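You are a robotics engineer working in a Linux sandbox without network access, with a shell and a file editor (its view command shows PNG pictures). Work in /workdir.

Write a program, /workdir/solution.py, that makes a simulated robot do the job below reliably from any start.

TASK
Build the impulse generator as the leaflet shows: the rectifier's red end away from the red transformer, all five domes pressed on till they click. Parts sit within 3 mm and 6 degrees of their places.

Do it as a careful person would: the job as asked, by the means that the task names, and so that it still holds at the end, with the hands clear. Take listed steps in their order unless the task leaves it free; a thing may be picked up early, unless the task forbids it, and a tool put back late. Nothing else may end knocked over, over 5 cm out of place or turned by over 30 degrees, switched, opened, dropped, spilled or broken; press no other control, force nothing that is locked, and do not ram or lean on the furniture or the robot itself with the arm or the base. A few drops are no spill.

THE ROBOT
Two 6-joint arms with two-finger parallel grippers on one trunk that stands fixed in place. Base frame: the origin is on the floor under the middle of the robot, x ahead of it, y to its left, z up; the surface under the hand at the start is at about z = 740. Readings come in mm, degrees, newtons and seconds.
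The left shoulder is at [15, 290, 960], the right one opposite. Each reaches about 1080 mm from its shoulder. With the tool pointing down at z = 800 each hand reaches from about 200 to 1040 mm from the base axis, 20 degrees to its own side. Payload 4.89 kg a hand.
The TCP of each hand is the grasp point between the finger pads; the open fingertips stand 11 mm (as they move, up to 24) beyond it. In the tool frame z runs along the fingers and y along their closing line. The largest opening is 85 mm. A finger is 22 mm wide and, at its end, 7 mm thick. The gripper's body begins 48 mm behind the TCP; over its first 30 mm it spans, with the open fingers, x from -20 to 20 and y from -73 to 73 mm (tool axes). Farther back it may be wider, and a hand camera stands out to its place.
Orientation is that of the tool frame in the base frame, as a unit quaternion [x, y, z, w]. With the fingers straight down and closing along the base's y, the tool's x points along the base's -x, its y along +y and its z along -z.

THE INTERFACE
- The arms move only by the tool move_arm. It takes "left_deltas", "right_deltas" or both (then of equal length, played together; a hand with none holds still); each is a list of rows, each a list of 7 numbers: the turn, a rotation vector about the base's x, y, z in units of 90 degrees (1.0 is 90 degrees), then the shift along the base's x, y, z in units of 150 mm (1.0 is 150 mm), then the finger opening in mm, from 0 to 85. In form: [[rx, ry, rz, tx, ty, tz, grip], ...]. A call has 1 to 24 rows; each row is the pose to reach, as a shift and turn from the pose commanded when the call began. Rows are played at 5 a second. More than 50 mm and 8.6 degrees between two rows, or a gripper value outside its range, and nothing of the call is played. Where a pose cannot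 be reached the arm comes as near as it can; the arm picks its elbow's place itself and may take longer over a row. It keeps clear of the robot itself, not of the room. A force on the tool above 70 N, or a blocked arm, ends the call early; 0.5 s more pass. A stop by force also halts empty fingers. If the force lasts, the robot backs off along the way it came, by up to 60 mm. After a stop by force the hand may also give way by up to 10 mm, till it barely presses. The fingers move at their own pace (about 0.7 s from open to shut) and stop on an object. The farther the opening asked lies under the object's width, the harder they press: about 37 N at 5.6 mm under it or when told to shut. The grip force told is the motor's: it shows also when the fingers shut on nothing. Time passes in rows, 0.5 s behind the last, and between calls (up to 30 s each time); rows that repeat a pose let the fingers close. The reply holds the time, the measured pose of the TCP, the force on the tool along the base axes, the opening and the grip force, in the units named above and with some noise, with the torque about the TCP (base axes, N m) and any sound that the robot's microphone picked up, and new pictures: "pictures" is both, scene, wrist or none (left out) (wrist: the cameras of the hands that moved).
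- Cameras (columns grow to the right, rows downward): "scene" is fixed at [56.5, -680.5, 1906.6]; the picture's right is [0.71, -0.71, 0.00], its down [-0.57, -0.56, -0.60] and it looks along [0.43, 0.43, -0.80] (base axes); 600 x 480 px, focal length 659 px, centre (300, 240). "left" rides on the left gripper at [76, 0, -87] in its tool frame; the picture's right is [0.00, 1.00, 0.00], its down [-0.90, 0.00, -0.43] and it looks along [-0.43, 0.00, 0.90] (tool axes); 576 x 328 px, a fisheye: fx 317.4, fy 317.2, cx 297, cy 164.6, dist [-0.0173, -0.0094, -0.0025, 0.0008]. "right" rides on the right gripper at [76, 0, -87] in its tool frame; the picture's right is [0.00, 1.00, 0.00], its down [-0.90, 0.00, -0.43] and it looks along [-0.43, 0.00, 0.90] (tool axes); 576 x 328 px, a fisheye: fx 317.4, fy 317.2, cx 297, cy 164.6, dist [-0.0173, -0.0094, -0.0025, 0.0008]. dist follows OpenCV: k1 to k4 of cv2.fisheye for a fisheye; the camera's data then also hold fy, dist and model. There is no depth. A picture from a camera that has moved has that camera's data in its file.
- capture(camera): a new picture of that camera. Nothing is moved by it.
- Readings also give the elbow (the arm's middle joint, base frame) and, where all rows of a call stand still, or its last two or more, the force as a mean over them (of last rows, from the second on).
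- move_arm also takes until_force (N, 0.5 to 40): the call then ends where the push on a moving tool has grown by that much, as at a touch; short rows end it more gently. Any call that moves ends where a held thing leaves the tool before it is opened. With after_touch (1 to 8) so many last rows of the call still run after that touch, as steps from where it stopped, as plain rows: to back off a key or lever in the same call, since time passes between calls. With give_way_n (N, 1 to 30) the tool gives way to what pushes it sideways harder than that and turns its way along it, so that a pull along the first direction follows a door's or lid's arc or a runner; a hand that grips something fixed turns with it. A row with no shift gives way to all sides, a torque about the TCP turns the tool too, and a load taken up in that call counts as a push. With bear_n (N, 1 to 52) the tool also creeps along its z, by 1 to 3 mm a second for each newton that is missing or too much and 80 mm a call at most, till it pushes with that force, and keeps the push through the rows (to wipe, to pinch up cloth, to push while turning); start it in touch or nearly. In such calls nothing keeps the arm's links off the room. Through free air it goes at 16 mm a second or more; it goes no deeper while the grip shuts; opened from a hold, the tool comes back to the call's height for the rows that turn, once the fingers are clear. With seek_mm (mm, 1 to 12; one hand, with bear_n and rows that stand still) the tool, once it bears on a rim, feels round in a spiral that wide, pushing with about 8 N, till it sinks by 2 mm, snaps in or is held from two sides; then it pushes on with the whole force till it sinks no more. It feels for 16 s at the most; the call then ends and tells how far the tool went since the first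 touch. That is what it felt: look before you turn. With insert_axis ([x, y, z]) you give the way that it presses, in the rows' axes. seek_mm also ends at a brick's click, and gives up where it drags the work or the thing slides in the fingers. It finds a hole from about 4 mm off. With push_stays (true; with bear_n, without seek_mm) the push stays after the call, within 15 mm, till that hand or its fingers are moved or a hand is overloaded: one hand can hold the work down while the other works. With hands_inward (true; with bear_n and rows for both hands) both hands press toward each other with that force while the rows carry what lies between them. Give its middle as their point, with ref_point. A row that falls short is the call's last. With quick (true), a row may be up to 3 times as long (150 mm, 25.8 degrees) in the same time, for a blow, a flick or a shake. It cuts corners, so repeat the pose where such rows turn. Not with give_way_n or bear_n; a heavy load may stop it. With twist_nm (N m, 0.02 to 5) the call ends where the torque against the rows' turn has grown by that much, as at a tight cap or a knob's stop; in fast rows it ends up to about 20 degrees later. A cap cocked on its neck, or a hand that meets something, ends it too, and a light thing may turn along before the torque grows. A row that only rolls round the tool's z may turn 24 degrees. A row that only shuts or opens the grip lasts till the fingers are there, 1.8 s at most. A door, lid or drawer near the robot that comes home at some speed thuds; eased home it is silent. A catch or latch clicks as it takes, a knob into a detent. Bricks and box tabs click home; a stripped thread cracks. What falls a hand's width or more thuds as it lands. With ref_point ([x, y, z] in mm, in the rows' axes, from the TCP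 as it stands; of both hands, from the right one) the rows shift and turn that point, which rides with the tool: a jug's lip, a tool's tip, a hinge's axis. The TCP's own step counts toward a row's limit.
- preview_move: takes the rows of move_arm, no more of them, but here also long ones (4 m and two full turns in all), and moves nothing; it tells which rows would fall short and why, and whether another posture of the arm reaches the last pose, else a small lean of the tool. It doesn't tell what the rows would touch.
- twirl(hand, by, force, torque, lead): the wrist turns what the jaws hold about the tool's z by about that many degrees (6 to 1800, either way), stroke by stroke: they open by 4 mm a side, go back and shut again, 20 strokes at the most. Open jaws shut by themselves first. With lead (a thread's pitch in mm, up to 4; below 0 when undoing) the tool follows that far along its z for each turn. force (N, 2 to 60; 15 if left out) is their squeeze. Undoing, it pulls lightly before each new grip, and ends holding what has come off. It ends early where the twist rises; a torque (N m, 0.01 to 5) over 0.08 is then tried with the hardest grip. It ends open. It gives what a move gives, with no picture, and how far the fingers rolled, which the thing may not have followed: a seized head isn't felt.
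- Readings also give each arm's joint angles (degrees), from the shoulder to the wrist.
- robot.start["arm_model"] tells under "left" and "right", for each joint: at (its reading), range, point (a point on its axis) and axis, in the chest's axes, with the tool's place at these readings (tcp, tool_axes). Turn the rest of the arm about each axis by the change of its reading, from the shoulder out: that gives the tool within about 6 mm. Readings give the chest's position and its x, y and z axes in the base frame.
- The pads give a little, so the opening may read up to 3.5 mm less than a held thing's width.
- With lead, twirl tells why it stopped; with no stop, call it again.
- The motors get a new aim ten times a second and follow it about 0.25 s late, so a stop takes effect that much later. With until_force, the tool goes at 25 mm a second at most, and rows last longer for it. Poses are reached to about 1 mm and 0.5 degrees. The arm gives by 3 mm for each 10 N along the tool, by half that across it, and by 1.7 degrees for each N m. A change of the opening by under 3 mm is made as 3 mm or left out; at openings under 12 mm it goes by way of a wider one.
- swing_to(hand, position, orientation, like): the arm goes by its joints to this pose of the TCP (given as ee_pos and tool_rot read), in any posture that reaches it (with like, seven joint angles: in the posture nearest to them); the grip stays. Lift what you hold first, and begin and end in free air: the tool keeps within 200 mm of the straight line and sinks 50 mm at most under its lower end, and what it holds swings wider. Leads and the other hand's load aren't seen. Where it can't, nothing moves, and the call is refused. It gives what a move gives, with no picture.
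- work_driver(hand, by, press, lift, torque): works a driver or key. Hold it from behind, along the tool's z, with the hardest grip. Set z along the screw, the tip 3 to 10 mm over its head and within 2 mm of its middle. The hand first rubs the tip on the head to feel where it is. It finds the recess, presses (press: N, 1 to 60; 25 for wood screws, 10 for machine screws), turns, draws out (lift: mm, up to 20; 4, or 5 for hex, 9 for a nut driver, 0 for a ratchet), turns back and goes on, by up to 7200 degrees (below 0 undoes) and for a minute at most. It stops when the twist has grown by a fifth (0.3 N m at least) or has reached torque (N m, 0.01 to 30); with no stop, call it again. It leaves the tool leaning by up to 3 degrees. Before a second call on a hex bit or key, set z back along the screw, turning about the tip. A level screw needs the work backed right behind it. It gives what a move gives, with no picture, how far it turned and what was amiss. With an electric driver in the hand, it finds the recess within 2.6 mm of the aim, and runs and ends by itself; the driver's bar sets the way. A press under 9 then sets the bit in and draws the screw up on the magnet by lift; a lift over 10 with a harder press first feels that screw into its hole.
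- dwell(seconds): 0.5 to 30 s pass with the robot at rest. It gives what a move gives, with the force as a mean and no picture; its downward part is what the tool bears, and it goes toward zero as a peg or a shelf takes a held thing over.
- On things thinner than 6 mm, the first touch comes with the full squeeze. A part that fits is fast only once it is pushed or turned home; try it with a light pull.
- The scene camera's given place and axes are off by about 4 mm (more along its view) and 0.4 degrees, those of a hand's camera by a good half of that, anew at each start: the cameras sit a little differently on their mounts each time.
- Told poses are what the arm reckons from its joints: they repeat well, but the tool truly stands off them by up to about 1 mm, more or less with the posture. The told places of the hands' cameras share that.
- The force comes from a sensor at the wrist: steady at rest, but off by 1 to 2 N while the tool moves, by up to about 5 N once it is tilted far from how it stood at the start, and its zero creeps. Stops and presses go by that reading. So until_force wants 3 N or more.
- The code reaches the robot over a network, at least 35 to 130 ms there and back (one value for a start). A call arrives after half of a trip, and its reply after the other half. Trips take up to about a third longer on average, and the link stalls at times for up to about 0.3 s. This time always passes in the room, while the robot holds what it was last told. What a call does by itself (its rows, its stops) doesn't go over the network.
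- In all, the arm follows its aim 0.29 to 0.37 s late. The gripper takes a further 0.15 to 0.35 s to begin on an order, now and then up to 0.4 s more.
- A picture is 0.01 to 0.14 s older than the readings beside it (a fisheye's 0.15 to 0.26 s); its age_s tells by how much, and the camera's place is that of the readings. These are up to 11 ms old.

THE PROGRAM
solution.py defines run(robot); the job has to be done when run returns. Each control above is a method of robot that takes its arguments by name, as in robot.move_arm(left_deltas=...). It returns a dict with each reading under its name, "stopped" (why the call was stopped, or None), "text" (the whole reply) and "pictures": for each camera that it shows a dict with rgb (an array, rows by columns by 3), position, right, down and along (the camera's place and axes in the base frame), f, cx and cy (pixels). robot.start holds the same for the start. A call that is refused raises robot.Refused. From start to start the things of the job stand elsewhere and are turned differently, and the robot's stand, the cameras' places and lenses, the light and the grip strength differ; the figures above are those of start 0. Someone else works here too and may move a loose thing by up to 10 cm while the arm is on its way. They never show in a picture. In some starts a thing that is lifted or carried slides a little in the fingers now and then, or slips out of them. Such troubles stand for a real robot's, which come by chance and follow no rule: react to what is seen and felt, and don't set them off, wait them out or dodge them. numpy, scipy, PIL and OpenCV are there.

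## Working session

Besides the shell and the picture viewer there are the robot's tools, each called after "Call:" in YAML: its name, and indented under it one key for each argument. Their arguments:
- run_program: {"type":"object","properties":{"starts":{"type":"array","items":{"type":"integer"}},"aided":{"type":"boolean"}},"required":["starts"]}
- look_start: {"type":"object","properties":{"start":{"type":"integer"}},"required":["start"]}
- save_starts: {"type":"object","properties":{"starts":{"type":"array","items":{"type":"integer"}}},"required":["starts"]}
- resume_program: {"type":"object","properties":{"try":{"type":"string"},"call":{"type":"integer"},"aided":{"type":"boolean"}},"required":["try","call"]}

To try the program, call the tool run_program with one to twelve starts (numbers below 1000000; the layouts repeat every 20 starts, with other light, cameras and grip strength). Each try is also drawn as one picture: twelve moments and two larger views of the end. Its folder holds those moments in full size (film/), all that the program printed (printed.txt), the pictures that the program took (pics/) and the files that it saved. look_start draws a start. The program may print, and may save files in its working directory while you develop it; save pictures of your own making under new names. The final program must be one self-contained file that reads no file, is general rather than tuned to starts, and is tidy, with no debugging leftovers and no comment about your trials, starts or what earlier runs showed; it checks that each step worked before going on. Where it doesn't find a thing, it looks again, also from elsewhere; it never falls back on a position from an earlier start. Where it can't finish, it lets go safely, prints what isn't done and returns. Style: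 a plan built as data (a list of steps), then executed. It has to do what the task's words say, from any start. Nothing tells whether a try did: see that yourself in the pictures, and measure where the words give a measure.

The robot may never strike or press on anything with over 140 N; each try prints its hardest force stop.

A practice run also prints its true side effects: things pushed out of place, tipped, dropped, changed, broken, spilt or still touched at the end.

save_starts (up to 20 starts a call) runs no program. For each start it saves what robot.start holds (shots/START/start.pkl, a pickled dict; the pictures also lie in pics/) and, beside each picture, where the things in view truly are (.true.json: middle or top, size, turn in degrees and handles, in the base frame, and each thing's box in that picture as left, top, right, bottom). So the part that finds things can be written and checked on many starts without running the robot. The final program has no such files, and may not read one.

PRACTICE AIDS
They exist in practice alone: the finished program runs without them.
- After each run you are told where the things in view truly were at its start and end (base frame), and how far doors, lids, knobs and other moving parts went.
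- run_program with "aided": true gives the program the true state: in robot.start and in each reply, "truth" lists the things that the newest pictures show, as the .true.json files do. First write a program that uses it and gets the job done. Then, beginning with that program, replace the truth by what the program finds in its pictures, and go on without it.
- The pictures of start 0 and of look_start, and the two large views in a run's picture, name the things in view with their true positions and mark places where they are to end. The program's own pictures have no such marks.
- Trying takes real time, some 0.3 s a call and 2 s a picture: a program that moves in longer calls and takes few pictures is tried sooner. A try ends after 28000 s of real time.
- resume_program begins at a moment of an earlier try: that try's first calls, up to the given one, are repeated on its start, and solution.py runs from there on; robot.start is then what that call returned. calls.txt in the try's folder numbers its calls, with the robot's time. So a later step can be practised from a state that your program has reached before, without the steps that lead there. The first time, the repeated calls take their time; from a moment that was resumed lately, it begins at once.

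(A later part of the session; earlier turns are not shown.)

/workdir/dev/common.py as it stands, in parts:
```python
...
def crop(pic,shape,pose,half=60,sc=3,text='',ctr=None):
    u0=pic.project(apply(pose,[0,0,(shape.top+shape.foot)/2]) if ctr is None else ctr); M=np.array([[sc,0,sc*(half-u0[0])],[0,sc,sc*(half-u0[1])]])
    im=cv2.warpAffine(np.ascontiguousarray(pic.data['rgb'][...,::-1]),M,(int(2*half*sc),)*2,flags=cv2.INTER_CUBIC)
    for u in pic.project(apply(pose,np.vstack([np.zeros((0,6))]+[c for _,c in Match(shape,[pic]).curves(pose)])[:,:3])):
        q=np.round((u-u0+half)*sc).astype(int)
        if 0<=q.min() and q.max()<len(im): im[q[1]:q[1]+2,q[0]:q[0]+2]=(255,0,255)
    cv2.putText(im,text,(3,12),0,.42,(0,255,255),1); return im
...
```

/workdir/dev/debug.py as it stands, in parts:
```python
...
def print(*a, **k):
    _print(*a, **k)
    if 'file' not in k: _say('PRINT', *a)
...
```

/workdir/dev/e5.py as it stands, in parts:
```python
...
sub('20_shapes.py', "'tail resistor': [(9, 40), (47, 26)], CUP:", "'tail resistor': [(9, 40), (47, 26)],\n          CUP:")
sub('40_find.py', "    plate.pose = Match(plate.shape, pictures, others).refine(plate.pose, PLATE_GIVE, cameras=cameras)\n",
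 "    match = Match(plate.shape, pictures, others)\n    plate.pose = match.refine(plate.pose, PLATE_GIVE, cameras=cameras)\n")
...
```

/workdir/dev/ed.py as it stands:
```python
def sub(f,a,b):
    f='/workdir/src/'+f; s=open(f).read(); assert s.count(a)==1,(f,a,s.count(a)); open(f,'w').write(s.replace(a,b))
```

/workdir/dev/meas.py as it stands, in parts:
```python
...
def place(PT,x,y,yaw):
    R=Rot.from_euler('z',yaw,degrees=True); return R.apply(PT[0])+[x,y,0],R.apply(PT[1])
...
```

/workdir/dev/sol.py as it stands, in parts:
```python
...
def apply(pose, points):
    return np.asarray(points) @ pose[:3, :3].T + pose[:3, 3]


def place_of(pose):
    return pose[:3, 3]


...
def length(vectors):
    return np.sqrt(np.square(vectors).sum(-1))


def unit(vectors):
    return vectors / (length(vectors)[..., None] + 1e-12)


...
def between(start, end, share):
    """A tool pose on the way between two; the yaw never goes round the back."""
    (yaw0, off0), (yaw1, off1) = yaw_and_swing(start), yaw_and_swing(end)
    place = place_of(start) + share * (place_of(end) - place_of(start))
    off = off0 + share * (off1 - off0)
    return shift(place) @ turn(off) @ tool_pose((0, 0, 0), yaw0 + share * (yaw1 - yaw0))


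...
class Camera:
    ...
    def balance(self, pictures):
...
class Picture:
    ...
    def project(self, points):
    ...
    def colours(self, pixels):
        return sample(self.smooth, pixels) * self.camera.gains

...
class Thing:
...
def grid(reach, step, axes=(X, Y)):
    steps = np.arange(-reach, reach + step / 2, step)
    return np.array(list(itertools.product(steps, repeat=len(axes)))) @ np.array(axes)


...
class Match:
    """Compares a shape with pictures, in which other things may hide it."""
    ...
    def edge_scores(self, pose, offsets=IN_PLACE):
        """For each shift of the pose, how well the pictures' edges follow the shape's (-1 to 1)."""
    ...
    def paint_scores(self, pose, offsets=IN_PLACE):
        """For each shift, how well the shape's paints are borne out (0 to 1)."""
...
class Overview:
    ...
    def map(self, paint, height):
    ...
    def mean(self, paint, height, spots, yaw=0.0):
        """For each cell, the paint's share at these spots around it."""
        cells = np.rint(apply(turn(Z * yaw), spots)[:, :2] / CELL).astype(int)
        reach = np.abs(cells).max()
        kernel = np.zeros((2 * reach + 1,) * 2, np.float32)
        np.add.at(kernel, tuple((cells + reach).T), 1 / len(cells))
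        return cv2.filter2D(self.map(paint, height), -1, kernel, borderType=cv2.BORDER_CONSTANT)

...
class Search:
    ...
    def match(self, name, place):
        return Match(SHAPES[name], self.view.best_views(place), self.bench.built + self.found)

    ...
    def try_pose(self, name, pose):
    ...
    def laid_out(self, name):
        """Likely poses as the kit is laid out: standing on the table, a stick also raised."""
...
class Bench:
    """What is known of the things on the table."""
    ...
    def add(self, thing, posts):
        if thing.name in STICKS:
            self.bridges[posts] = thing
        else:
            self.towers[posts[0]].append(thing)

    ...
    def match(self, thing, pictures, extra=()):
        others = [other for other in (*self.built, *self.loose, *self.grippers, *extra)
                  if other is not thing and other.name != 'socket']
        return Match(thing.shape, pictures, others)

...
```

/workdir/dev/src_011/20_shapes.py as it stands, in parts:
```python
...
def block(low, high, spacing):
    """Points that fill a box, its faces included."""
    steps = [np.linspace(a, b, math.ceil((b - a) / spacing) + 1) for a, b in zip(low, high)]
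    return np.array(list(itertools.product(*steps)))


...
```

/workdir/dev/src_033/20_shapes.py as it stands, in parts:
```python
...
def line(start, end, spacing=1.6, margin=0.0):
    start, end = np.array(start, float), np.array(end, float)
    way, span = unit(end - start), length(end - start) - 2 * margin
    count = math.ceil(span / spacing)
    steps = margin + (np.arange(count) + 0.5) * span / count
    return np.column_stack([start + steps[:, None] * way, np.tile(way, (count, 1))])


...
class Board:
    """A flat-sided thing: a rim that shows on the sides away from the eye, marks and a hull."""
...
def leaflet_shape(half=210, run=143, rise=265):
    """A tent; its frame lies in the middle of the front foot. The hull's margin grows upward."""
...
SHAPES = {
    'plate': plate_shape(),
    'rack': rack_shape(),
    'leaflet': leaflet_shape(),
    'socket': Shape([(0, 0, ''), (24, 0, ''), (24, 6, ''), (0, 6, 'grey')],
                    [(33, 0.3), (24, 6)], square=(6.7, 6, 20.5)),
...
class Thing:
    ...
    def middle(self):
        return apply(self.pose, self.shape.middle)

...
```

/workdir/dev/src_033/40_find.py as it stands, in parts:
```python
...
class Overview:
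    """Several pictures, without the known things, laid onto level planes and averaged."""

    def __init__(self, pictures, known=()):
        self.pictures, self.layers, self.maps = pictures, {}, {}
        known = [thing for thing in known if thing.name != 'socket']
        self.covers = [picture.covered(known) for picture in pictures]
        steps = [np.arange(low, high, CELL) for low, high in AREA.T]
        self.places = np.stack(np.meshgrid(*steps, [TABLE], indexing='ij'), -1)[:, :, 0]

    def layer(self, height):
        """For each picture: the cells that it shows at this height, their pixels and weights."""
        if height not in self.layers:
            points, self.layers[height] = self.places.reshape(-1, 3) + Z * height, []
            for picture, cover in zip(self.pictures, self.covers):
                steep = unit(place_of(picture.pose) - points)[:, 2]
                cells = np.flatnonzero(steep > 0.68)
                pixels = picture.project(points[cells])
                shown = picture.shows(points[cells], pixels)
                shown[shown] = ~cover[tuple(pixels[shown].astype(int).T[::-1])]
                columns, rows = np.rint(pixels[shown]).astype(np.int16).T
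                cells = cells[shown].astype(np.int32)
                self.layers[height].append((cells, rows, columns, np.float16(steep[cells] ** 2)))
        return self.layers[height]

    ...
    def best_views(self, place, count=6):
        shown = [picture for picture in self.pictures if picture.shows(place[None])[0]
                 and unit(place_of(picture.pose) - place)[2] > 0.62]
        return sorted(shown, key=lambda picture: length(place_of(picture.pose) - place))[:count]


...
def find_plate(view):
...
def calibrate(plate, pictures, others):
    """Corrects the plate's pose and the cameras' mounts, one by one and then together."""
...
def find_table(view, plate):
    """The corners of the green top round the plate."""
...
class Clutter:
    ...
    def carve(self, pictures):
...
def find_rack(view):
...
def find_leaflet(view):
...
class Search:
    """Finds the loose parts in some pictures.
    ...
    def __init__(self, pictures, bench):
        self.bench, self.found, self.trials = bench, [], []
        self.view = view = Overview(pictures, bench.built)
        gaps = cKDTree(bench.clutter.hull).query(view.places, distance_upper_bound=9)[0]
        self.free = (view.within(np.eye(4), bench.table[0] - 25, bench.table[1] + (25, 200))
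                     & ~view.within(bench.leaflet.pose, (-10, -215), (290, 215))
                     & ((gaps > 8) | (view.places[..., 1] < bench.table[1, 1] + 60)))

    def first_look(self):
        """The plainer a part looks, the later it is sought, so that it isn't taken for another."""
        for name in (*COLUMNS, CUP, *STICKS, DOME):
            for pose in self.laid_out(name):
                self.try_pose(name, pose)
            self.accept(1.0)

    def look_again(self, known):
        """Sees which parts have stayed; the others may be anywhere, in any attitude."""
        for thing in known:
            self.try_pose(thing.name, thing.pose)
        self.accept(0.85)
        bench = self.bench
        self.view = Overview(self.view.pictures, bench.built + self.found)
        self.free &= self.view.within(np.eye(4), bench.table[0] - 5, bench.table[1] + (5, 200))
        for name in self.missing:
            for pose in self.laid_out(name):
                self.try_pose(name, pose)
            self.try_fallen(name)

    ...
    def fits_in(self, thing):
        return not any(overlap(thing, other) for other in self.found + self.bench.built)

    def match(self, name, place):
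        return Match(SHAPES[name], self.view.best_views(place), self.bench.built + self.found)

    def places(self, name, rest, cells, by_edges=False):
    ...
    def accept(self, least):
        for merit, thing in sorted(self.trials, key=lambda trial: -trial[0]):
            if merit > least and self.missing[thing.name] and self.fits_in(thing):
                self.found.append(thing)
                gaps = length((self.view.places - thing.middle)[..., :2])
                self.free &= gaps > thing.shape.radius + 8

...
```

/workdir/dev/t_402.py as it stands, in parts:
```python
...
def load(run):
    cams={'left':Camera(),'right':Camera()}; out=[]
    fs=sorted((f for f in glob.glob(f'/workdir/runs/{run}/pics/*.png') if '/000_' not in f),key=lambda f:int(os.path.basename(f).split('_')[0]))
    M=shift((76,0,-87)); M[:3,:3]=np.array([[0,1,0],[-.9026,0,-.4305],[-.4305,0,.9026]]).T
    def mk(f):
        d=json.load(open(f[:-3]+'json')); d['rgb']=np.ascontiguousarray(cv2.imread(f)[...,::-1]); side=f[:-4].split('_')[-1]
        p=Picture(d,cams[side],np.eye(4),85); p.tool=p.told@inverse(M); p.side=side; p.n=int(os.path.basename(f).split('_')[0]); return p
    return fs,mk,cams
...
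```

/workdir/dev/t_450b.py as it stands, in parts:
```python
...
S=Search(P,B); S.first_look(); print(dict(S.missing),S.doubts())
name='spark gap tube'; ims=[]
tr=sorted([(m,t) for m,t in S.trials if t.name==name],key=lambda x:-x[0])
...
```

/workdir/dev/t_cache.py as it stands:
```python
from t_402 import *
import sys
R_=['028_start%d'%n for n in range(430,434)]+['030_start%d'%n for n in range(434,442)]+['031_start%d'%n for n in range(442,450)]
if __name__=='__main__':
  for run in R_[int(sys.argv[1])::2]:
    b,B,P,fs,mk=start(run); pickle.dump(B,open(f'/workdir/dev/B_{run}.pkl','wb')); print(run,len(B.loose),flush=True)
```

View /workdir/pics/m.png

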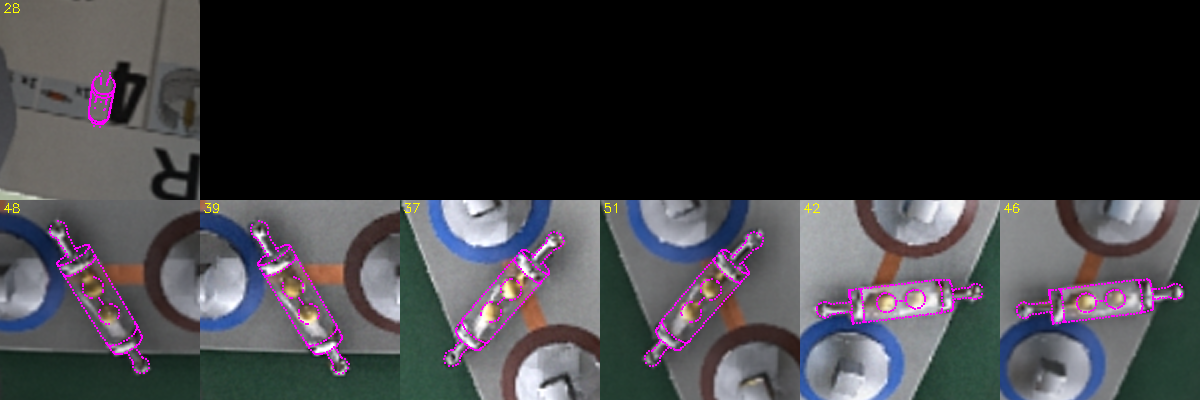

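```bash
cd /workdir; cat src/10_picture.py; sed -n '1,262p' src/20_shapes.py; cat dev/t_reg.py
```

```text
# ------------------------------------------------------------------ pictures

TABLE_TINT = np.exp([-0.40, 0.0, -0.18])    # the table's red, green and blue in white light
PAINTS = {                                  # ranges of hue, saturation and value
    'table': ((125, 175), (0.19, 0.55), (12, 300)),
    'grey': ((0, 360), (-1, 0.17), (45, 300)),
    'black': ((0, 360), (-1, 0.2), (-9, 105)),
    'yellow': ((35, 64), (0.45, 2), (45, 300)),
    'brass': ((30, 62), (0.19, 0.68), (45, 300)),
    'pale brass': ((22, 64), (0.12, 0.6), (60, 300)),
    'glass': ((0, 360), (-1, 0.24), (55, 300)),
    'blue': ((195, 240), (0.35, 2), (25, 300)),
    'red': ((-20, 9), (0.4, 2), (35, 300)),
    'brown': ((-25, 20), (0.13, 0.75), (15, 190)),
    'orange': ((10, 27), (0.45, 2), (60, 300)),
    'green': ((120, 143), (0.38, 2), (35, 300)),
    'wood': ((20, 42), (0.33, 0.75), (35, 300)),
}


class Camera:
    """What is learnt about a hand's camera: its mount's error and its colour cast."""

    def __init__(self):
        self.mount = np.zeros(6)
        self.gains = np.ones(3, np.float32)

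    def balance(self, pictures):
        pixels = np.concatenate([p.smooth[::3, ::3].reshape(-1, 3) for p in pictures]) + 4
        tint = pixels / pixels[:, 1:2]
        table = ((tint[:, 0] > 0.55) & (tint[:, 0] < 0.83) & (tint[:, 2] > 0.68)
                 & (tint[:, 2] < 0.95) & (pixels[:, 1] > 40) & (pixels[:, 1] < 170))
        if table.any():
            self.gains = (TABLE_TINT / np.median(tint[table], axis=0)).astype(np.float32)


class Picture:
    """A fisheye picture from a hand, with the tool's pose and opening at that time."""

    def __init__(self, data, camera, tool, opening):
        self.data, self.camera, self.tool, self.opening = data, camera, tool, opening
        self.paints = {}
        self.smooth = cv2.GaussianBlur(data['rgb'].astype(np.float32), (0, 0), 0.7)
        left, _, right = np.linalg.svd(np.array([data['right'], data['down'], data['along']]).T)
        self.told = shift(data['position'])
        self.told[:3, :3] = left @ right

    @property
    def pose(self):
        return self.told @ nudge(self.camera.mount)

    def project(self, points):
        data = self.data
        x, y, z = np.moveaxis(apply(inverse(self.pose), points), -1, 0)
        radius = np.hypot(x, y) + 1e-9
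        angle = np.arctan2(radius, z)
        scale = angle * np.polyval([*data['dist'][::-1], 1], angle * angle) / radius
        return np.stack([data['cx'] + data['f'] * scale * x,
                         data['cy'] + data['fy'] * scale * y], -1)

    def shows(self, points, pixels=None):
        """Which points lie inside the picture and not behind the fingers."""
        pixels = self.project(points) if pixels is None else pixels
        inside = ((pixels > 4) & (pixels < np.array(self.smooth.shape[1::-1]) - 5)).all(-1)
        gripper = Gripper(self.tool, self.opening)
        inside[inside] = ~gripper.hides(points[inside], place_of(self.pose))
        return inside

    def colours(self, pixels):
        return sample(self.smooth, pixels) * self.camera.gains

    @cached_property
    def grain(self):
        """At each pixel, the edge's direction (its angle doubled), whatever its contrast."""
        dx, dy = (cv2.Sobel(self.smooth, -1, k, 1 - k, scale=1 / 8) for k in (1, 0))
        xx, xy, yy = (dx * dx).sum(2), (dx * dy).sum(2), (dy * dy).sum(2)
        return np.dstack([xx - yy, 2 * xy]) / (xx + yy + 6.0 ** 2)[..., None]

    def covered(self, things):
        """Which pixels these things take up."""
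        mask = np.zeros(self.smooth.shape[:2], np.uint8)
        for thing in things:
            cv2.fillConvexPoly(mask, cv2.convexHull(np.int32(self.project(thing.hull))), 1)
        return mask > 0

    def paint(self, name):
        """For each pixel, how well it fits this paint (0 to 255); 'edges' counts as one."""
        if name == 'edges':
            return (255 * length(self.grain)).astype(np.uint8)
        if name not in self.paints:
            hue, saturation, value = cv2.split(
                cv2.cvtColor(self.smooth * self.camera.gains + 4, cv2.COLOR_RGB2HSV))
            (hue_from, hue_to), (pale, deep), (dark, bright) = PAINTS[name]
            middle, half = (hue_from + hue_to) / 2, (hue_to - hue_from) / 2
            glare = np.clip((self.smooth.max(-1) - 238) / 12, 0, 1)     # it pales and shifts a hue
            inside = [(half + 12 * glare - np.abs(wrap(hue - middle))) / 6 + (half == 180),
                      (saturation - pale * (1 - 0.4 * glare)) / 0.07, (deep - saturation) / 0.07,
                      (value - dark) / 16, (bright - value) / 16]
            self.paints[name] = (255 * np.clip(np.min(inside, axis=0) + 0.5, 0, 1)).astype(np.uint8)
        return self.paints[name]


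def sample(image, pixels):
    """The image's values at these places, between its pixels too."""
    grid = pixels.reshape(-1, pixels.shape[-2], 2).astype(np.float32)
    values = cv2.remap(image, grid, None, cv2.INTER_LINEAR, borderMode=cv2.BORDER_REPLICATE)
    return values.reshape(pixels.shape[:-1] + image.shape[2:])


# ------------------------------------------------------------------ the kit

def ring(radius, height, spacing=1.6):
    """Points on a circle about the z axis, each with its direction, as rows of six."""
    count = 4 * math.ceil(math.pi * radius / spacing / 2)
    angles = (np.arange(count) + 0.5) * 2 * math.pi / count
    cos, sin = np.cos(angles), np.sin(angles)
    return np.column_stack([radius * cos, radius * sin, height + 0 * cos, -sin, cos, 0 * cos])


def line(start, end, spacing=1.6, margin=0.0):
    start, end = np.array(start, float), np.array(end, float)
    way, span = unit(end - start), length(end - start) - 2 * margin
    count = math.ceil(span / spacing)
    steps = margin + (np.arange(count) + 0.5) * span / count
    return np.column_stack([start + steps[:, None] * way, np.tile(way, (count, 1))])


def frame_of(half_x, half_y, height, spacing):
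    corners = [(half_x * a, half_y * b, height) for a, b in ((1, 1), (-1, 1), (-1, -1), (1, -1))]
    return np.vstack([line(corners[k - 1], corners[k], spacing, 4) for k in range(4)])


def moved(curve, pose):
    return np.column_stack([apply(pose, curve[:, :3]), curve[:, 3:] @ pose[:3, :3].T])


def fourfold(*curves):
    return np.vstack([moved(curve, turn(Z * 90 * k)) for curve in curves for k in range(4)])


def square_hole(half):
    return fourfold(line((half, -half, 0), (half, half, 0), 1.0, 0.7))


def arc(radius, middle, half_height, angles, paint):
    return [(radius * math.cos(math.radians(a)), middle + half_height * math.sin(math.radians(a)),
             paint) for a in angles]


class Shape:
    """A turned part. Its outline runs from the foot's middle to the top's as (r, z, paint).

    It may have a square stud (half width, foot, top), four slots (half width, floor, rim,
    inner radius), another shape that shows through it, and curves on its sole.
    """

    def __init__(self, outline, creases, square=None, slots=None, inside=None, sole=()):
        self.outline = np.array([point[:2] for point in outline], float)
        self.square, self.slots, self.inside, self.sole = square, slots, inside, sole
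        self.radius = self.outline[:, 0].max()
        self.foot, self.top = self.outline[:, 1].min(), self.outline[:, 1].max()
        curves = [np.zeros((0, 6))] + [ring(*crease) for crease in creases]
        if square:
            half, foot, self.top = square
            curves.append(fourfold(line((half, -half, self.top), (half, half, self.top), 0.6, 0.7),
                                   line((half, -half, foot), (half, half, foot), 0.6, 0.7),
                                   line((half, half, foot), (half, half, self.top), 0.6, 0.7)))
        if slots:
            half, floor, rim, inner = slots
            near, far = (math.sqrt(r * r - half * half) for r in (inner, self.radius))
            curves = [curve[~self.in_slot(curve[:, :3], 0.5)] for curve in curves]
            for side in (-half, half):
                curves.append(fourfold(line((near, side, rim), (far, side, rim), 0.4, 0.5),
                                       line((near, side, floor), (near, side, rim), 1.2, 1),
                                       line((far, side, floor), (far, side, rim), 1.2, 1)))
        self.creases = np.vstack(curves)
        self.middle = Z * (self.foot + self.top) / 2
        size = int(4 * (self.top - self.foot)) + 9, int(4 * self.radius) + 9
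        section = np.zeros(size, np.uint8)
        cv2.fillPoly(section, [np.rint(4 * (self.outline - (0, self.foot - 1))).astype(int)], 1)
        self.section = cv2.erode(section, np.ones((5, 5), np.uint8))
        pieces = [(line((*start[:2], 0), (*end[:2], 0)), end[2])
                  for start, end in zip(outline, outline[1:])]
        self.rims = np.vstack([piece[:, [0, 1, 4, 3]] * (1, 1, 1, -1) for piece, _ in pieces])
        self.rim_paints = [paint for piece, paint in pieces for _ in piece]
        self.paints = sorted({'grey' if paint == 'metal' else paint for paint in self.rim_paints
                              if paint} | set(inside.paints if inside else ()))

    def in_slot(self, points, margin=0.0):
        half, floor, _, inner = self.slots
        across = np.abs(points[..., :2])
        return ((across.min(-1) < half + margin) & (across.max(-1) > inner / 2)
                & (points[..., 2] > floor - margin))

    def contains(self, points):
        rows = np.clip(np.rint(4 * (points[..., 2] - self.foot + 1)), 0, len(self.section) - 1)
        columns = np.minimum(np.rint(4 * length(points[..., :2])), self.section.shape[1] - 1)
        solid = self.section[rows.astype(int), columns.astype(int)] > 0
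        if self.slots:
            solid &= ~self.in_slot(points, 0.4)
        if self.square:
            half, foot, top = self.square
            solid |= ((np.abs(points[..., :2]).max(-1) < half - 0.3)
                      & (points[..., 2] > foot - 1) & (points[..., 2] < top - 0.3))
        return solid

    def unhidden(self, points, eye):
        """Which of the shape's own points the eye sees."""
        steps = np.geomspace(1, 90, 36)[:, None, None]
        return ~self.contains(points + steps * unit(eye - points)).any(0)

    def hides(self, points, eye):
        """Which points lie behind the cylinder round the shape."""
        rays = eye - points + 1e-6
        ends = (np.array([[self.foot], [self.outline[:, 1].max()]]) - points[:, 2]) / rays[:, 2]
        enter, leave = np.maximum(ends.min(0), 0), np.minimum(ends.max(0), 1)
        share = np.clip(-(points * rays)[:, :2].sum(1) / length(rays[:, :2]) ** 2, enter, leave)
        return (enter < leave) & (length((points + share[:, None] * rays)[:, :2]) < self.radius + 1)

    def edges(self, eye):
        """The creases and the contour as seen from the eye, all in the part's own frame."""
        r, z, out, up = self.rims[self.rims[:, 2] > 0.1].T
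        cos = (r - up * (eye[2] - z) / out) / (length(eye[:2]) + 1e-6)
        r, z, out, up, cos = (v[np.abs(cos) < 1] for v in (r, z, out, up, cos))
        curves = [self.creases, *(self.sole if unit(eye)[2] < 0.3 else ())]
        for sign in (-1, 1):
            angle = math.atan2(eye[1], eye[0]) + sign * np.arccos(cos)
            points = np.column_stack([r * np.cos(angle), r * np.sin(angle), z])
            normals = np.column_stack([out * np.cos(angle), out * np.sin(angle), up])
            contour = np.column_stack([points, unit(np.cross(normals, eye - points))])
            curves.append(contour[~self.in_slot(points)] if self.slots else contour)
        curves = np.vstack(curves)
        curves = curves[self.unhidden(curves[:, :3], eye)]
        return np.vstack([curves, self.inside.edges(eye)]) if self.inside else curves

    @cached_property
    def skin(self):
        """Points on the surface, their normals and their paints."""
        points, normals, paints = [], [], []
        for (r, z, out, up), paint in zip(self.rims[::2], self.rim_paints[::2]):
            around = ring(max(r, 0.1), z, 3.5)[:, :3]
            if self.slots:
                around = around[~self.in_slot(around)]
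            points.append(around)
            normals.append(out * unit(around * (1, 1, 0)) + up * Z)
            paints += [paint] * len(around)
        return np.vstack(points), np.vstack(normals), np.array(paints)

    @cached_property
    def hull(self):
        return np.vstack([self.skin[0], self.creases[::2, :3]])

    def patches(self, eye, up):
        """The painted surface points that face the eye, and their paints.

        Metal looks grey where it faces up; elsewhere it mirrors the table.
        """
        points, normals, paints = self.skin
        paints = np.where(paints == 'metal', np.where(normals @ up > 0.6, 'grey', ''), paints)
        facing = ((normals * unit(eye - points)).sum(1) > 0.45) & (paints != '')
        facing[facing] = self.unhidden(points[facing], eye)
        both = [(points[facing], paints[facing])]
        if self.inside:
            both.append(self.inside.patches(eye, up))
        return tuple(np.concatenate(lists) for lists in zip(*both))


class DomeShape(Shape):
    """A smooth cap on a short cylinder: its contour is that of an ellipsoid."""

    def __init__(self, radius=21, skirt=9, top=24):
        self.axes, self.centre = np.array([radius, radius, top - skirt], float), skirt * Z
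        super().__init__([(0, 0, ''), (radius, 0, 'metal')]
                         + arc(radius, skirt, top - skirt, range(0, 91, 15), 'metal'),
                         [(radius, 0)], sole=[ring(3.6, 0, 0.8)])

    def edges(self, eye):
        toward = (eye - self.centre) / self.axes
        near = 1 / length(toward)
        contour = moved(ring(math.sqrt(1 - near * near), near, 0.06), turn(swing(Z, unit(toward))))
        contour = contour * np.tile(self.axes, 2) + np.r_[self.centre, 0, 0, 0]
        contour[:, 3:] = unit(contour[:, 3:])
        rest = super().edges(eye)
        contour = contour[contour[:, 2] > self.centre[2]]
        return np.vstack([contour[self.unhidden(contour[:, :3], eye)],
                          rest[rest[:, 2] < self.centre[2]]])


class Board:
    """A flat-sided thing: a rim that shows on the sides away from the eye, marks and a hull."""

    def __init__(self, rim, marks, hull):
        self.rim, self.marks, self.hull = rim, np.vstack([np.zeros((0, 6)), *marks]), hull

    def edges(self, eye):
        outward = np.cross(self.rim[:, 3:], Z)
        return np.vstack([self.marks, self.rim[((eye - self.rim[:, :3]) * outward).sum(1) < 0]])

    def hides(self, points, eye):
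        return np.zeros(len(points), bool)


def column_shape(paint, radius):
    outline = [(0, 0, ''), (20, 0, 'metal'), (20, 18, 'metal'), (radius, 18, ''),
               (radius, 76, paint), (17, 76, ''), (17.1, 84, 'metal'), (0, 84, 'metal')]
    return Shape(outline, [(20, 0), (20.2, 18), (17, 76), (17.1, 84)], square=(4.9, 84, 94),
                 sole=[square_hole(7.5)])


def stick_shape(*bands, inside=None):
    """A stick along z; the bands give the paint up to each height of its barrel."""
    ball = arc(4.25, 41.4, 4.25, range(-50, 91, 20), 'grey')
    tail = [(r, -z, paint) for r, z, paint in ball[::-1]]
    barrel = [(9, z, paint) for z, paint in bands]
    outline = tail + [(2.6, -27.1, ''), (8.4, -27.1, '')] + barrel + [(2.6, 27.1, '')] + ball
    return Shape(outline, [(8.4, -27.1)] + [(9, z) for z, _ in bands], inside=inside)


# The plate's frame lies in the middle of its top face.
PLATE_HALF, PLATE_THICK = (95, 150), 14
POSTS = {'red': (50, 105), 'brown': (50, 0), 'blue': (50, -105),
         'white': (-55, -105), 'yellow': (-55, 0)}
TRACKS = [('red', 'brown'), ('brown', 'blue'), ('blue', 'white'), ('white', 'yellow')]


def post(colour, height=0.0):
    return np.array([*POSTS[colour], height], float)


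def plate_shape():
    marks = [moved(ring(33, 0.3, 2.5), shift(post(colour))) for colour in list(POSTS)[1:]]
    for first, second in TRACKS:
        side = 4.5 * np.cross(Z, unit(post(second) - post(first)))
        marks += [line(post(first, 0.2) + sign * side, post(second, 0.2) + sign * side, 2.5, 36)
                  for sign in (-1, 1)]
    x, y = PLATE_HALF
    return Board(frame_of(x, y, 0, 6), marks, block((-x, -y, 0), (x, y, 0), 4))


def rack_shape():
    rails = [block((-95, side - 3.5, 12), (95, side + 3.5, 28), 4) for side in (-35, 35)]
    board = block((-95, -55, 8), (95, 55, 8), 4)
    return Board(frame_of(95, 55, 8, 4), [], np.vstack([board, *rails]))


def leaflet_shape(half=210, run=143, rise=265):
    """A tent; its frame lies in the middle of the front foot. The hull's margin grows upward."""
    corners = [(0, -half, 0), (0, half, 0), (run, half, rise), (run, -half, rise)]
    shares = np.linspace(0, 1, 34)
    face = [block((x, -half - 30, z), (x, half + 30, z), 9)
            for x, z in zip(run * shares - np.minimum(24 * shares - 2, 10), rise * shares)]
    sides = [block((run * s, y, rise * s), (run * (2 - s), y, rise * s), 9)
             for s in shares for y in (-half - 30, half + 30)]
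    return Board(np.zeros((0, 6)), [line(corners[k - 1], corners[k], 5, 4) for k in range(4)],
                 np.vstack(face + sides))


SPARK_BALLS = Shape([point for middle in (-8, 8)
                     for point in arc(5.3, middle, 5.3, range(-90, 91, 30), 'pale brass')], [])
SHAPES = {
    'plate': plate_shape(),
    'rack': rack_shape(),
    'leaflet': leaflet_shape(),
    'socket': Shape([(0, 0, ''), (24, 0, ''), (24, 6, ''), (0, 6, 'grey')],
                    [(33, 0.3), (24, 6)], square=(6.7, 6, 20.5)),
    'transformer': Shape([(0, 0, ''), (32, 0, ''), (32, 4, ''), (30, 4, ''), (30, 42, 'red'),
                          (25, 48, 'red'), (15, 48, 'red'), (15, 82, ''), (17, 82, ''),
                          (17.1, 90, ''), (0, 90, 'grey')],
                         [(17, 82), (17.1, 90)], square=(4.9, 90, 100)),
    'support insulator': column_shape('brown', 18),
    'blue capacitor': column_shape('blue', 18),
from t_new2 import *
import sys
tilt=lambda p: round(length(swing(Z,p[:3,2])))
for run in runs('023')[int(sys.argv[1])::2]:
    for i,e in enumerate(entries(run,'stock')):
        if i==0: first=e
        if i>4: break
        B=bench_of(e); B.clutter.carve(first['pics']); B.clutter.carve(e['pics'])
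        S=Search(e['pics'],B); S.first_look() if not e['known'] else S.look_again([Thing(*x) for x in e['known']])
        S.accept(.72); old=[Thing(*x) for x in e['loose']]
        same=lambda a,b: a.name==b.name and length(a.middle-b.middle)<3
        d=lambda t:(t.name[:6],t.middle.round().tolist(),tilt(t.pose),[round(m,2) for m,u in S.trials if u is t])
        print(run,i,len(S.found),len(old),B.wanted.total(),'new',[d(t) for t in S.found if not any(same(t,o) for o in old)],'gone',[d(t) for t in old if not any(same(t,o) for o in S.found)],flush=True)
```

```bash
cd /workdir/dev; diff -r ../src src_033; python - <<'E'
from ed import sub
sub('20_shapes.py','''        return np.vstack([self.marks, self.rim[((eye - self.rim[:, :3]) * outward).sum(1) < 0]])

    def hides(self, points, eye):
        return np.zeros(len(points), bool)
''','''        return np.vstack([self.marks, self.rim[((eye - self.rim[:, :3]) * outward).sum(1) < 0]])
''')
sub('20_shapes.py','''def leaflet_shape(half=210, run=143, rise=265):
    """A tent; its frame lies in the middle of the front foot. The hull's margin grows upward."""
    corners = [(0, -half, 0), (0, half, 0), (run, half, rise), (run, -half, rise)]
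    shares = np.linspace(0, 1, 34)
    face = [block((x, -half - 30, z), (x, half + 30, z), 9)
            for x, z in zip(run * shares - np.minimum(24 * shares - 2, 10), rise * shares)]
    sides = [block((run * s, y, rise * s), (run * (2 - s), y, rise * s), 9)
             for s in shares for y in (-half - 30, half + 30)]
    return Board(np.zeros((0, 6)), [line(corners[k - 1], corners[k], 5, 4) for k in range(4)],
                 np.vstack(face + sides))
''','''class LeafletShape(Board):
    """A tent; its frame lies in the middle of the front foot. The hull's margin grows upward."""

    def __init__(self, half=210, run=143, rise=265):
        corners = [(0, -half, 0), (0, half, 0), (run, half, rise), (run, -half, rise)]
        borders = [line(corners[k - 1], corners[k], 5, 4) for k in range(4)]
        shares = np.linspace(0, 1, 34)
        face = [block((x, -half - 30, z), (x, half + 30, z), 9)
                for x, z in zip(run * shares - np.minimum(24 * shares - 2, 10), rise * shares)]
        sides = [block((run * s, y, rise * s), (run * (2 - s), y, rise * s), 9)
                 for s in shares for y in (-half - 30, half + 30)]
        super().__init__(np.zeros((0, 6)), borders, np.vstack(face + sides))
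        self.normals = np.array([(-rise, 0, run), (rise, 0, run), Y, -Y])
        self.bounds = np.array([0, 2 * run * rise, half, half])

    def hides(self, points, eye):
        """Which points lie in the tent or behind it."""
        rates = (eye - points) @ self.normals.T + 1e-9
        shares = (self.bounds - points @ self.normals.T) / rates
        enter = shares.max(1, where=rates < 0, initial=0)
        return enter < shares.min(1, where=rates > 0, initial=1)
''')
sub('20_shapes.py',"'leaflet': leaflet_shape(),","'leaflet': LeafletShape(),")
sub('40_find.py','''    def __init__(self, pictures, known=()):
        self.pictures, self.layers, self.maps = pictures, {}, {}
''','''    def __init__(self, pictures, known=(), leaflet=None):
        self.pictures, self.leaflet, self.layers, self.maps = pictures, leaflet, {}, {}
''')
sub('40_find.py','''    def layer(self, height):
''','''    def steepness(self, picture, points):
        """How steeply the picture looks down on each point, or 0 if the leaflet is between."""
        eye = place_of(picture.pose)
        steep = unit(eye - points)[:, 2]
        return steep * ~self.leaflet.hides(points, eye) if self.leaflet else steep

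    def layer(self, height):
''')
sub('40_find.py','''                steep = unit(place_of(picture.pose) - points)[:, 2]
''','''                steep = self.steepness(picture, points)
''')
sub('40_find.py','''                 and unit(place_of(picture.pose) - place)[2] > 0.62]
''','''                 and self.steepness(picture, place[None])[0] > 0.62]
''')
sub('40_find.py','''        self.view = view = Overview(pictures, bench.built)
''','''        self.view = view = Overview(pictures, bench.built, bench.leaflet)
''')
sub('40_find.py','''        self.view = Overview(self.view.pictures, bench.built + self.found)
''','''        self.view = Overview(self.view.pictures, bench.built + self.found, bench.leaflet)
''')
sub('40_find.py','''        return Match(SHAPES[name], self.view.best_views(place), self.bench.built + self.found)
''','''        others = [self.bench.leaflet, *self.bench.built, *self.found]
        return Match(SHAPES[name], self.view.best_views(place), others)
''')
E
cd /workdir; bash dev/mk.sh final; python dev/lint.py; awk 'length>100' src/*.py; ls runs | grep -E '^0(2[3-9]|3)' | tr '\n' ' '
cd dev; cat > t_first.py <<'E'
from t_402 import *
from t_cache import R_
import sys,time
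ref={int(r.split('start')[1])%20:pickle.load(open(f'B_{r}.pkl','rb')).loose for r in R_}
allruns=sorted((r for r in os.listdir('/workdir/runs') if r[:3]>='023' and 400<=int(r.split('start')[1].split('_')[0])<1000),reverse=True)
seen=set(); todo=[]
for r in allruns:
    n=int(r.split('start')[1].split('_')[0])
    if n not in seen: seen.add(n); todo.append((r,n))
for run,n in todo[int(sys.argv[1])::2]:
    fs,mk,cams=load(run); P=[mk(f) for f in fs[:18]]
    cams['left'].balance(P[:6]); cams['right'].balance(P[6:12])
    view=Overview(P[:12]); plate,leaflet=find_plate(view),find_leaflet(view)
    B=Bench(plate,find_table(view,plate),leaflet,find_rack(view)); calibrate(plate,P,B.towers['red']); view=Overview(P)
    B=Bench(plate,find_table(view,plate),find_leaflet(view) or leaflet,find_rack(view))
    t0=time.process_time(); B.clutter.carve(P); S=Search(P,B); S.first_look(); miss=dict(S.missing); S.accept(.72)
    true=lambda t:any(o.name==t.name and length(o.middle-t.middle)<14 for o in ref[n%20])
    d=lambda m,t:(t.name[:6],t.middle.round().astype(int).tolist(),round(float(m),2),len(S.view.best_views(t.middle)))
    mine=[(m,t) for m,t in S.trials if any(t is f for f in S.found)]
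    false=sorted(((m,t) for m,t in S.trials if S.fits_in(t)),key=lambda x:-x[0])[:2]
    print(run,len(S.found),'%.0fs'%(time.process_time()-t0),'odd',[d(*x) for x in mine if not true(x[1])],'low',d(*min(mine,key=lambda x:x[0])),'views',min(d(*x)[3] for x in mine),'false',[d(*x) for x in false if x[0]>.7],flush=True)
E
(OMP_NUM_THREADS=1 python t_first.py 0 > g0.txt 2>&1 &) ; (OMP_NUM_THREADS=1 python t_first.py 1 > g1.txt 2>&1 &); sleep 540; cat g0.txt g1.txt
```

```text
unused globals set()
unused methods set()
unused attrs set()
023_start303 023_start308 023_start309 023_start311 023_start312 023_start313 023_start314 023_start316 024_start400 024_start401 024_start402 024_start403 024_start404 024_start405 025_start406 025_start407 025_start408 025_start409 025_start410 025_start411 025_start412 025_start413 026_start412 026_start414 026_start415 026_start416 026_start417 026_start418 026_start419 026_start422 027_start420 027_start421 027_start423 027_start424 027_start425 027_start426 027_start427 027_start428 028_start423 028_start429 028_start430 028_start431 028_start432 028_start433 029_start1001 029_start1005 029_start1014 029_start432 030_start434 030_start435 030_start436 030_start437 030_start438 030_start439 030_start440 030_start441 031_start442 031_start443 031_start444 031_start445 031_start446 031_start447 031_start448 031_start449 032_start444 033_start450 033_start451 033_start452 033_start453 033_start454 033_start455 033_start459 033_start464 033_start464 18 37s odd [('spark ', [1079, 447, 748], 1.12, 1)] low ('corona', [910, -288, 752], 1.08, 5) views 1 false [('spark ', [795, -246, 765], 1.06, 6), ('spark ', [960, 450, 746], 0.9, 3)]
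033_start455 18 37s odd [] low ('corona', [544, -332, 752], 1.12, 6) views 3 false [('spark ', [1037, 349, 749], 0.72, 1), ('spark ', [1066, 352, 750], 0.7, 1)]
033_start453 18 33s odd [] low ('corona', [903, -433, 752], 1.06, 3) views 3 false [('orange', [590, -447, 763], 0.92, 6)]
033_start451 18 33s odd [] low ('corona', [465, 34, 752], 1.04, 6) views 3 false []
032_start444 18 44s odd [] low ('orange', [686, -43, 763], 0.74, 6) views 3 false []
031_start448 18 39s odd [] low ('corona', [855, -447, 752], 1.09, 3) views 2 false [('blue c', [1042, 420, 787], 0.89, 1), ('spark ', [1061, 301, 746], 0.74, 2)]
031_start446 18 35s odd [] low ('corona', [876, -218, 752], 1.02, 6) views 3 false [('spark ', [1083, 448, 750], 0.75, 1), ('tail r', [1014, -437, 787], 0.73, 1)]
031_start443 18 43s odd [] low ('corona', [382, -112, 752], 0.89, 6) views 2 false []
030_start441 18 35s odd [] low ('corona', [892, -420, 752], 0.99, 3) views 3 false [('spark ', [1047, 302, 745], 0.92, 2), ('spark ', [1068, 299, 750], 0.77, 2)]
033_start459 18 45s odd [] low ('corona', [905, -405, 752], 1.01, 3) views 1 false [('spark ', [1064, 399, 743], 0.72, 2)]
033_start454 18 39s odd [] low ('corona', [933, -316, 752], 1.01, 2) views 2 false [('spark ', [1075, 496, 749], 1.19, 1), ('spark ', [1051, 494, 749], 1.0, 1)]
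033_start452 18 33s odd [] low ('corona', [441, -146, 752], 1.09, 5) views 3 false [('green ', [601, -159, 765], 0.92, 6)]
033_start450 18 36s odd [] low ('rectif', [532, 64, 764], 0.84, 6) views 2 false []
031_start449 18 32s odd [] low ('corona', [543, -459, 752], 0.94, 6) views 2 false []
031_start447 18 40s odd [] low ('corona', [833, -276, 752], 1.06, 5) views 4 false [('blue c', [760, 587, 787], 0.76, 1)]
031_start445 18 38s odd [] low ('corona', [380, -147, 752], 0.96, 6) views 2 false []
031_start442 18 33s odd [] low ('corona', [875, -418, 752], 1.12, 3) views 2 false [('spark ', [1077, 349, 749], 0.78, 1)]
030_start440 18 34s odd [] low ('corona', [504, -110, 752], 1.04, 6) views 3 false [('spark ', [1084, 350, 750], 0.85, 1), ('spark ', [1054, 352, 750], 0.84, 1)]
```

```bash
pkill -f t_first.py; cd /workdir/dev; mkdir -p cache; cat > t_c.py <<'E'
from t_402 import *
from t_cache import R_
import sys,time
ref={int(r.split('start')[1])%20:pickle.load(open(f'B_{r}.pkl','rb')).loose for r in R_}
allruns=sorted((r for r in os.listdir('/workdir/runs') if r[:3]>='023' and 400<=int(r.split('start')[1].split('_')[0])<1000),reverse=True)
seen=set(); todo=[]
for r in allruns:
    n=int(r.split('start')[1].split('_')[0])
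    if n not in seen: seen.add(n); todo.append((r,n))
def bench(run):
    fs,mk,cams=load(run); P=[mk(f) for f in fs[:18]]; f=f'cache/{run}.pkl'
    if not os.path.exists(f):
        cams['left'].balance(P[:6]); cams['right'].balance(P[6:12])
        view=Overview(P[:12]); plate,leaflet=find_plate(view),find_leaflet(view)
        B=Bench(plate,find_table(view,plate),leaflet,None); calibrate(plate,P,B.towers['red']); view=Overview(P)
        rack=find_rack(view)
        pickle.dump((plate.pose,find_table(view,plate),(find_leaflet(view) or leaflet).pose,rack and rack.pose,{k:(c.mount,c.gains) for k,c in cams.items()}),open(f,'wb'))
    pl,tb,lf,rk,cs=pickle.load(open(f,'rb'))
    for k,c in cams.items(): c.mount,c.gains=cs[k]
    B=Bench(Thing('plate',pl),tb,Thing('leaflet',lf),None if rk is None else Thing('rack',rk)); B.clutter.carve(P)
    return B,P
E
cat > t_spark.py <<'E'
from t_c import *
name='spark gap tube'; out=[]
for run,n in todo[int(sys.argv[1])::2]:
    B,P=bench(run); S=Search(P,B)
    for pose in S.laid_out(name): S.try_pose(name,pose)
    tr=[o for o in ref[n%20] if o.name==name][0]
    for m,t in S.trials:
        if m<.6: continue
        mt=S.match(name,t.middle); cs=[]
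        for p in mt.pictures:
            pts=apply(t.pose,np.outer([-24,-8,0,8,24,-18,18],Z))
            if mt.seen(p,pts).all(): cs.append(p.colours(p.project(pts[:,None]+grid(1.5,1.5))).mean(1))
        out.append(dict(run=run,true=length(tr.middle-t.middle),m=m,mid=t.middle,views=len(mt.pictures),cs=np.array(cs),e=mt.edge_scores(t.pose)[0],p=mt.paint_scores(t.pose)[0],d=length(place_of(mt.pictures[0].pose)-t.middle),im=crop(mt.pictures[0],t.shape,t.pose,36,1,'')))
    pickle.dump(out,open(f'spark{sys.argv[1]}.pkl','wb')); print(run,flush=True)
E
(OMP_NUM_THREADS=1 python t_spark.py 0 > g0.txt 2>&1 &) ; OMP_NUM_THREADS=1 timeout 560 python t_spark.py 1 > g1.txt 2>&1; sleep 10; wc -l g0.txt g1.txt; tail -n 2 g0.txt g1.txt
```

```text
 19 g0.txt
 18 g1.txt
 37 total
==> g0.txt <==
027_start424
027_start420

==> g1.txt <==
027_start425
027_start421
```

```bash
cd /workdir/dev; cat > t_spark2.py <<'E'
import pickle,numpy as np,cv2
D=pickle.load(open('spark0.pkl','rb'))+pickle.load(open('spark1.pkl','rb'))
def con(d):
    c=d['cs']
    if not len(c): return np.nan,np.nan
    y=np.log((c[...,0]+c[...,1]+8)/2/(c[...,2]+4))
    return (y[:,[1,3]].mean(1)-y[:,[0,4]].mean(1)).mean().round(2),(y[:,[1,3]].min(1)-y[:,[0,4]].max(1)).mean().round(2)
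T=[d for d in D if d['true']<5]; F=[d for d in D if d['true']>30]
print('true'); print([(round(float(d['m']),2),d['views'],*map(lambda x:round(float(x),2),con(d))) for d in sorted(T,key=lambda d:d['m'])])
print('false',len(F))
F=sorted(F,key=lambda d:-d['m'])
for d in F[:24]: print(d['run'][-3:],d['mid'].round(),round(d['m'],2),d['views'],round(d['d']),d['e'].round(2),d['p'].round(2),*con(d))
print([(round(float(d['m']),2),*map(lambda x:round(float(x),2),con(d))) for d in F if con(d)[0]>.08])
z=lambda L:np.hstack([cv2.resize(d['im'],(120,120)) for d in L])
cv2.imwrite('/workdir/pics/m.png',np.vstack([z(F[:10]),z(F[10:20]),z(sorted(T,key=lambda d:con(d)[0])[:10])]))
E
python t_spark2.py
```

```text
true
[(0.95, 6, 0.27, 0.19), (1.01, 6, 0.28, 0.22), (1.02, 6, 0.36, 0.33), (1.06, 6, 0.32, 0.26), (1.06, 6, 0.42, 0.34), (1.08, 4, 0.21, 0.18), (1.1, 6, 0.46, 0.38), (1.14, 6, 0.3, 0.27), (1.14, 3, 0.24, 0.21), (1.17, 6, 0.26, 0.18), (1.17, 4, 0.21, 0.15), (1.2, 6, 0.21, 0.15), (1.2, 6, 0.21, 0.14), (1.22, 6, 0.24, 0.16), (1.23, 6, 0.39, 0.31), (1.23, 6, 0.34, 0.3), (1.23, 6, 0.37, 0.32), (1.25, 6, 0.33, 0.28), (1.25, 6, 0.35, 0.28), (1.25, 6, 0.39, 0.36), (1.27, 6, 0.38, 0.35), (1.27, 6, 0.32, 0.25), (1.29, 6, 0.22, 0.1), (1.29, 6, 0.22, 0.16), (1.29, 6, 0.39, 0.36), (1.3, 6, 0.33, 0.28), (1.3, 6, 0.46, 0.43), (1.31, 6, 0.35, 0.31), (1.33, 6, 0.25, 0.16), (1.35, 6, 0.35, 0.31), (1.36, 6, 0.32, 0.28), (1.37, 6, 0.29, 0.26), (1.37, 6, 0.37, 0.33), (1.38, 6, 0.22, 0.15), (1.4, 6, 0.35, 0.3), (1.4, 3, 0.3, 0.25), (1.41, 6, 0.25, 0.15), (1.42, 6, 0.27, 0.21), (1.42, 6, 0.34, 0.28), (1.42, 6, 0.29, 0.25), (1.42, 6, 0.29, 0.25), (1.44, 6, 0.33, 0.29)]
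false 93
454 [1075.  496.  749.] 1.19 1 539 0.38 0.75 0.0 -0.0
464 [1079.  447.  748.] 1.12 1 535 0.33 0.76 0.0 -0.0
454 [1051.  494.  749.] 1.0 1 522 0.28 0.72 -0.0 -0.01
441 [1047.  302.  745.] 0.92 2 523 0.27 0.62 -0.0 -0.02
464 [960. 450. 746.] 0.9 3 461 0.3 0.56 0.0 -0.02
425 [ 408. -301.  749.] 0.9 6 368 0.44 0.37 0.61 0.41
435 [830. 351. 745.] 0.85 3 408 0.22 0.67 0.01 -0.0
449 [ 652. -238.  761.] 0.85 6 305 0.33 0.44 0.62 0.4
440 [1084.  350.  750.] 0.85 1 535 0.29 0.5 -0.0 -0.01
435 [801. 351. 744.] 0.84 3 401 0.22 0.67 0.0 -0.02
440 [1054.  352.  750.] 0.84 1 514 0.3 0.48 -0.0 -0.01
454 [989. 496. 749.] 0.81 2 484 0.25 0.53 0.01 -0.06
431 [1045.  501.  750.] 0.81 1 516 0.27 0.48 0.0 -0.0
464 [1056.  447.  749.] 0.8 2 519 0.22 0.59 0.01 -0.01
434 [1026.  499.  750.] 0.8 1 512 0.28 0.47 0.0 -0.01
438 [1028.  448.  749.] 0.8 1 497 0.24 0.55 0.01 0.01
438 [956. 449. 745.] 0.79 3 457 0.27 0.48 0.0 -0.0
438 [1005.  446.  749.] 0.79 1 482 0.22 0.57 -0.0 -0.01
442 [1077.  349.  749.] 0.78 1 538 0.38 0.33 -0.01 -0.02
426 [997. 447. 748.] 0.78 2 484 0.25 0.5 0.0 -0.02
439 [1082.  399.  748.] 0.78 1 532 0.38 0.33 -0.0 -0.0
426 [1041.  446.  749.] 0.77 2 511 0.25 0.48 -0.0 -0.02
441 [1068.  299.  750.] 0.77 2 534 0.22 0.56 0.0 -0.01
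424 [1085.  449.  749.] 0.77 1 540 0.39 0.31 -0.01 -0.02
[(0.9, 0.61, 0.41), (0.85, 0.62, 0.4), (0.68, 0.68, 0.38), (0.64, 0.15, 0.03), (0.61, 0.77, 0.63), (0.6, 0.18, 0.04)]
```

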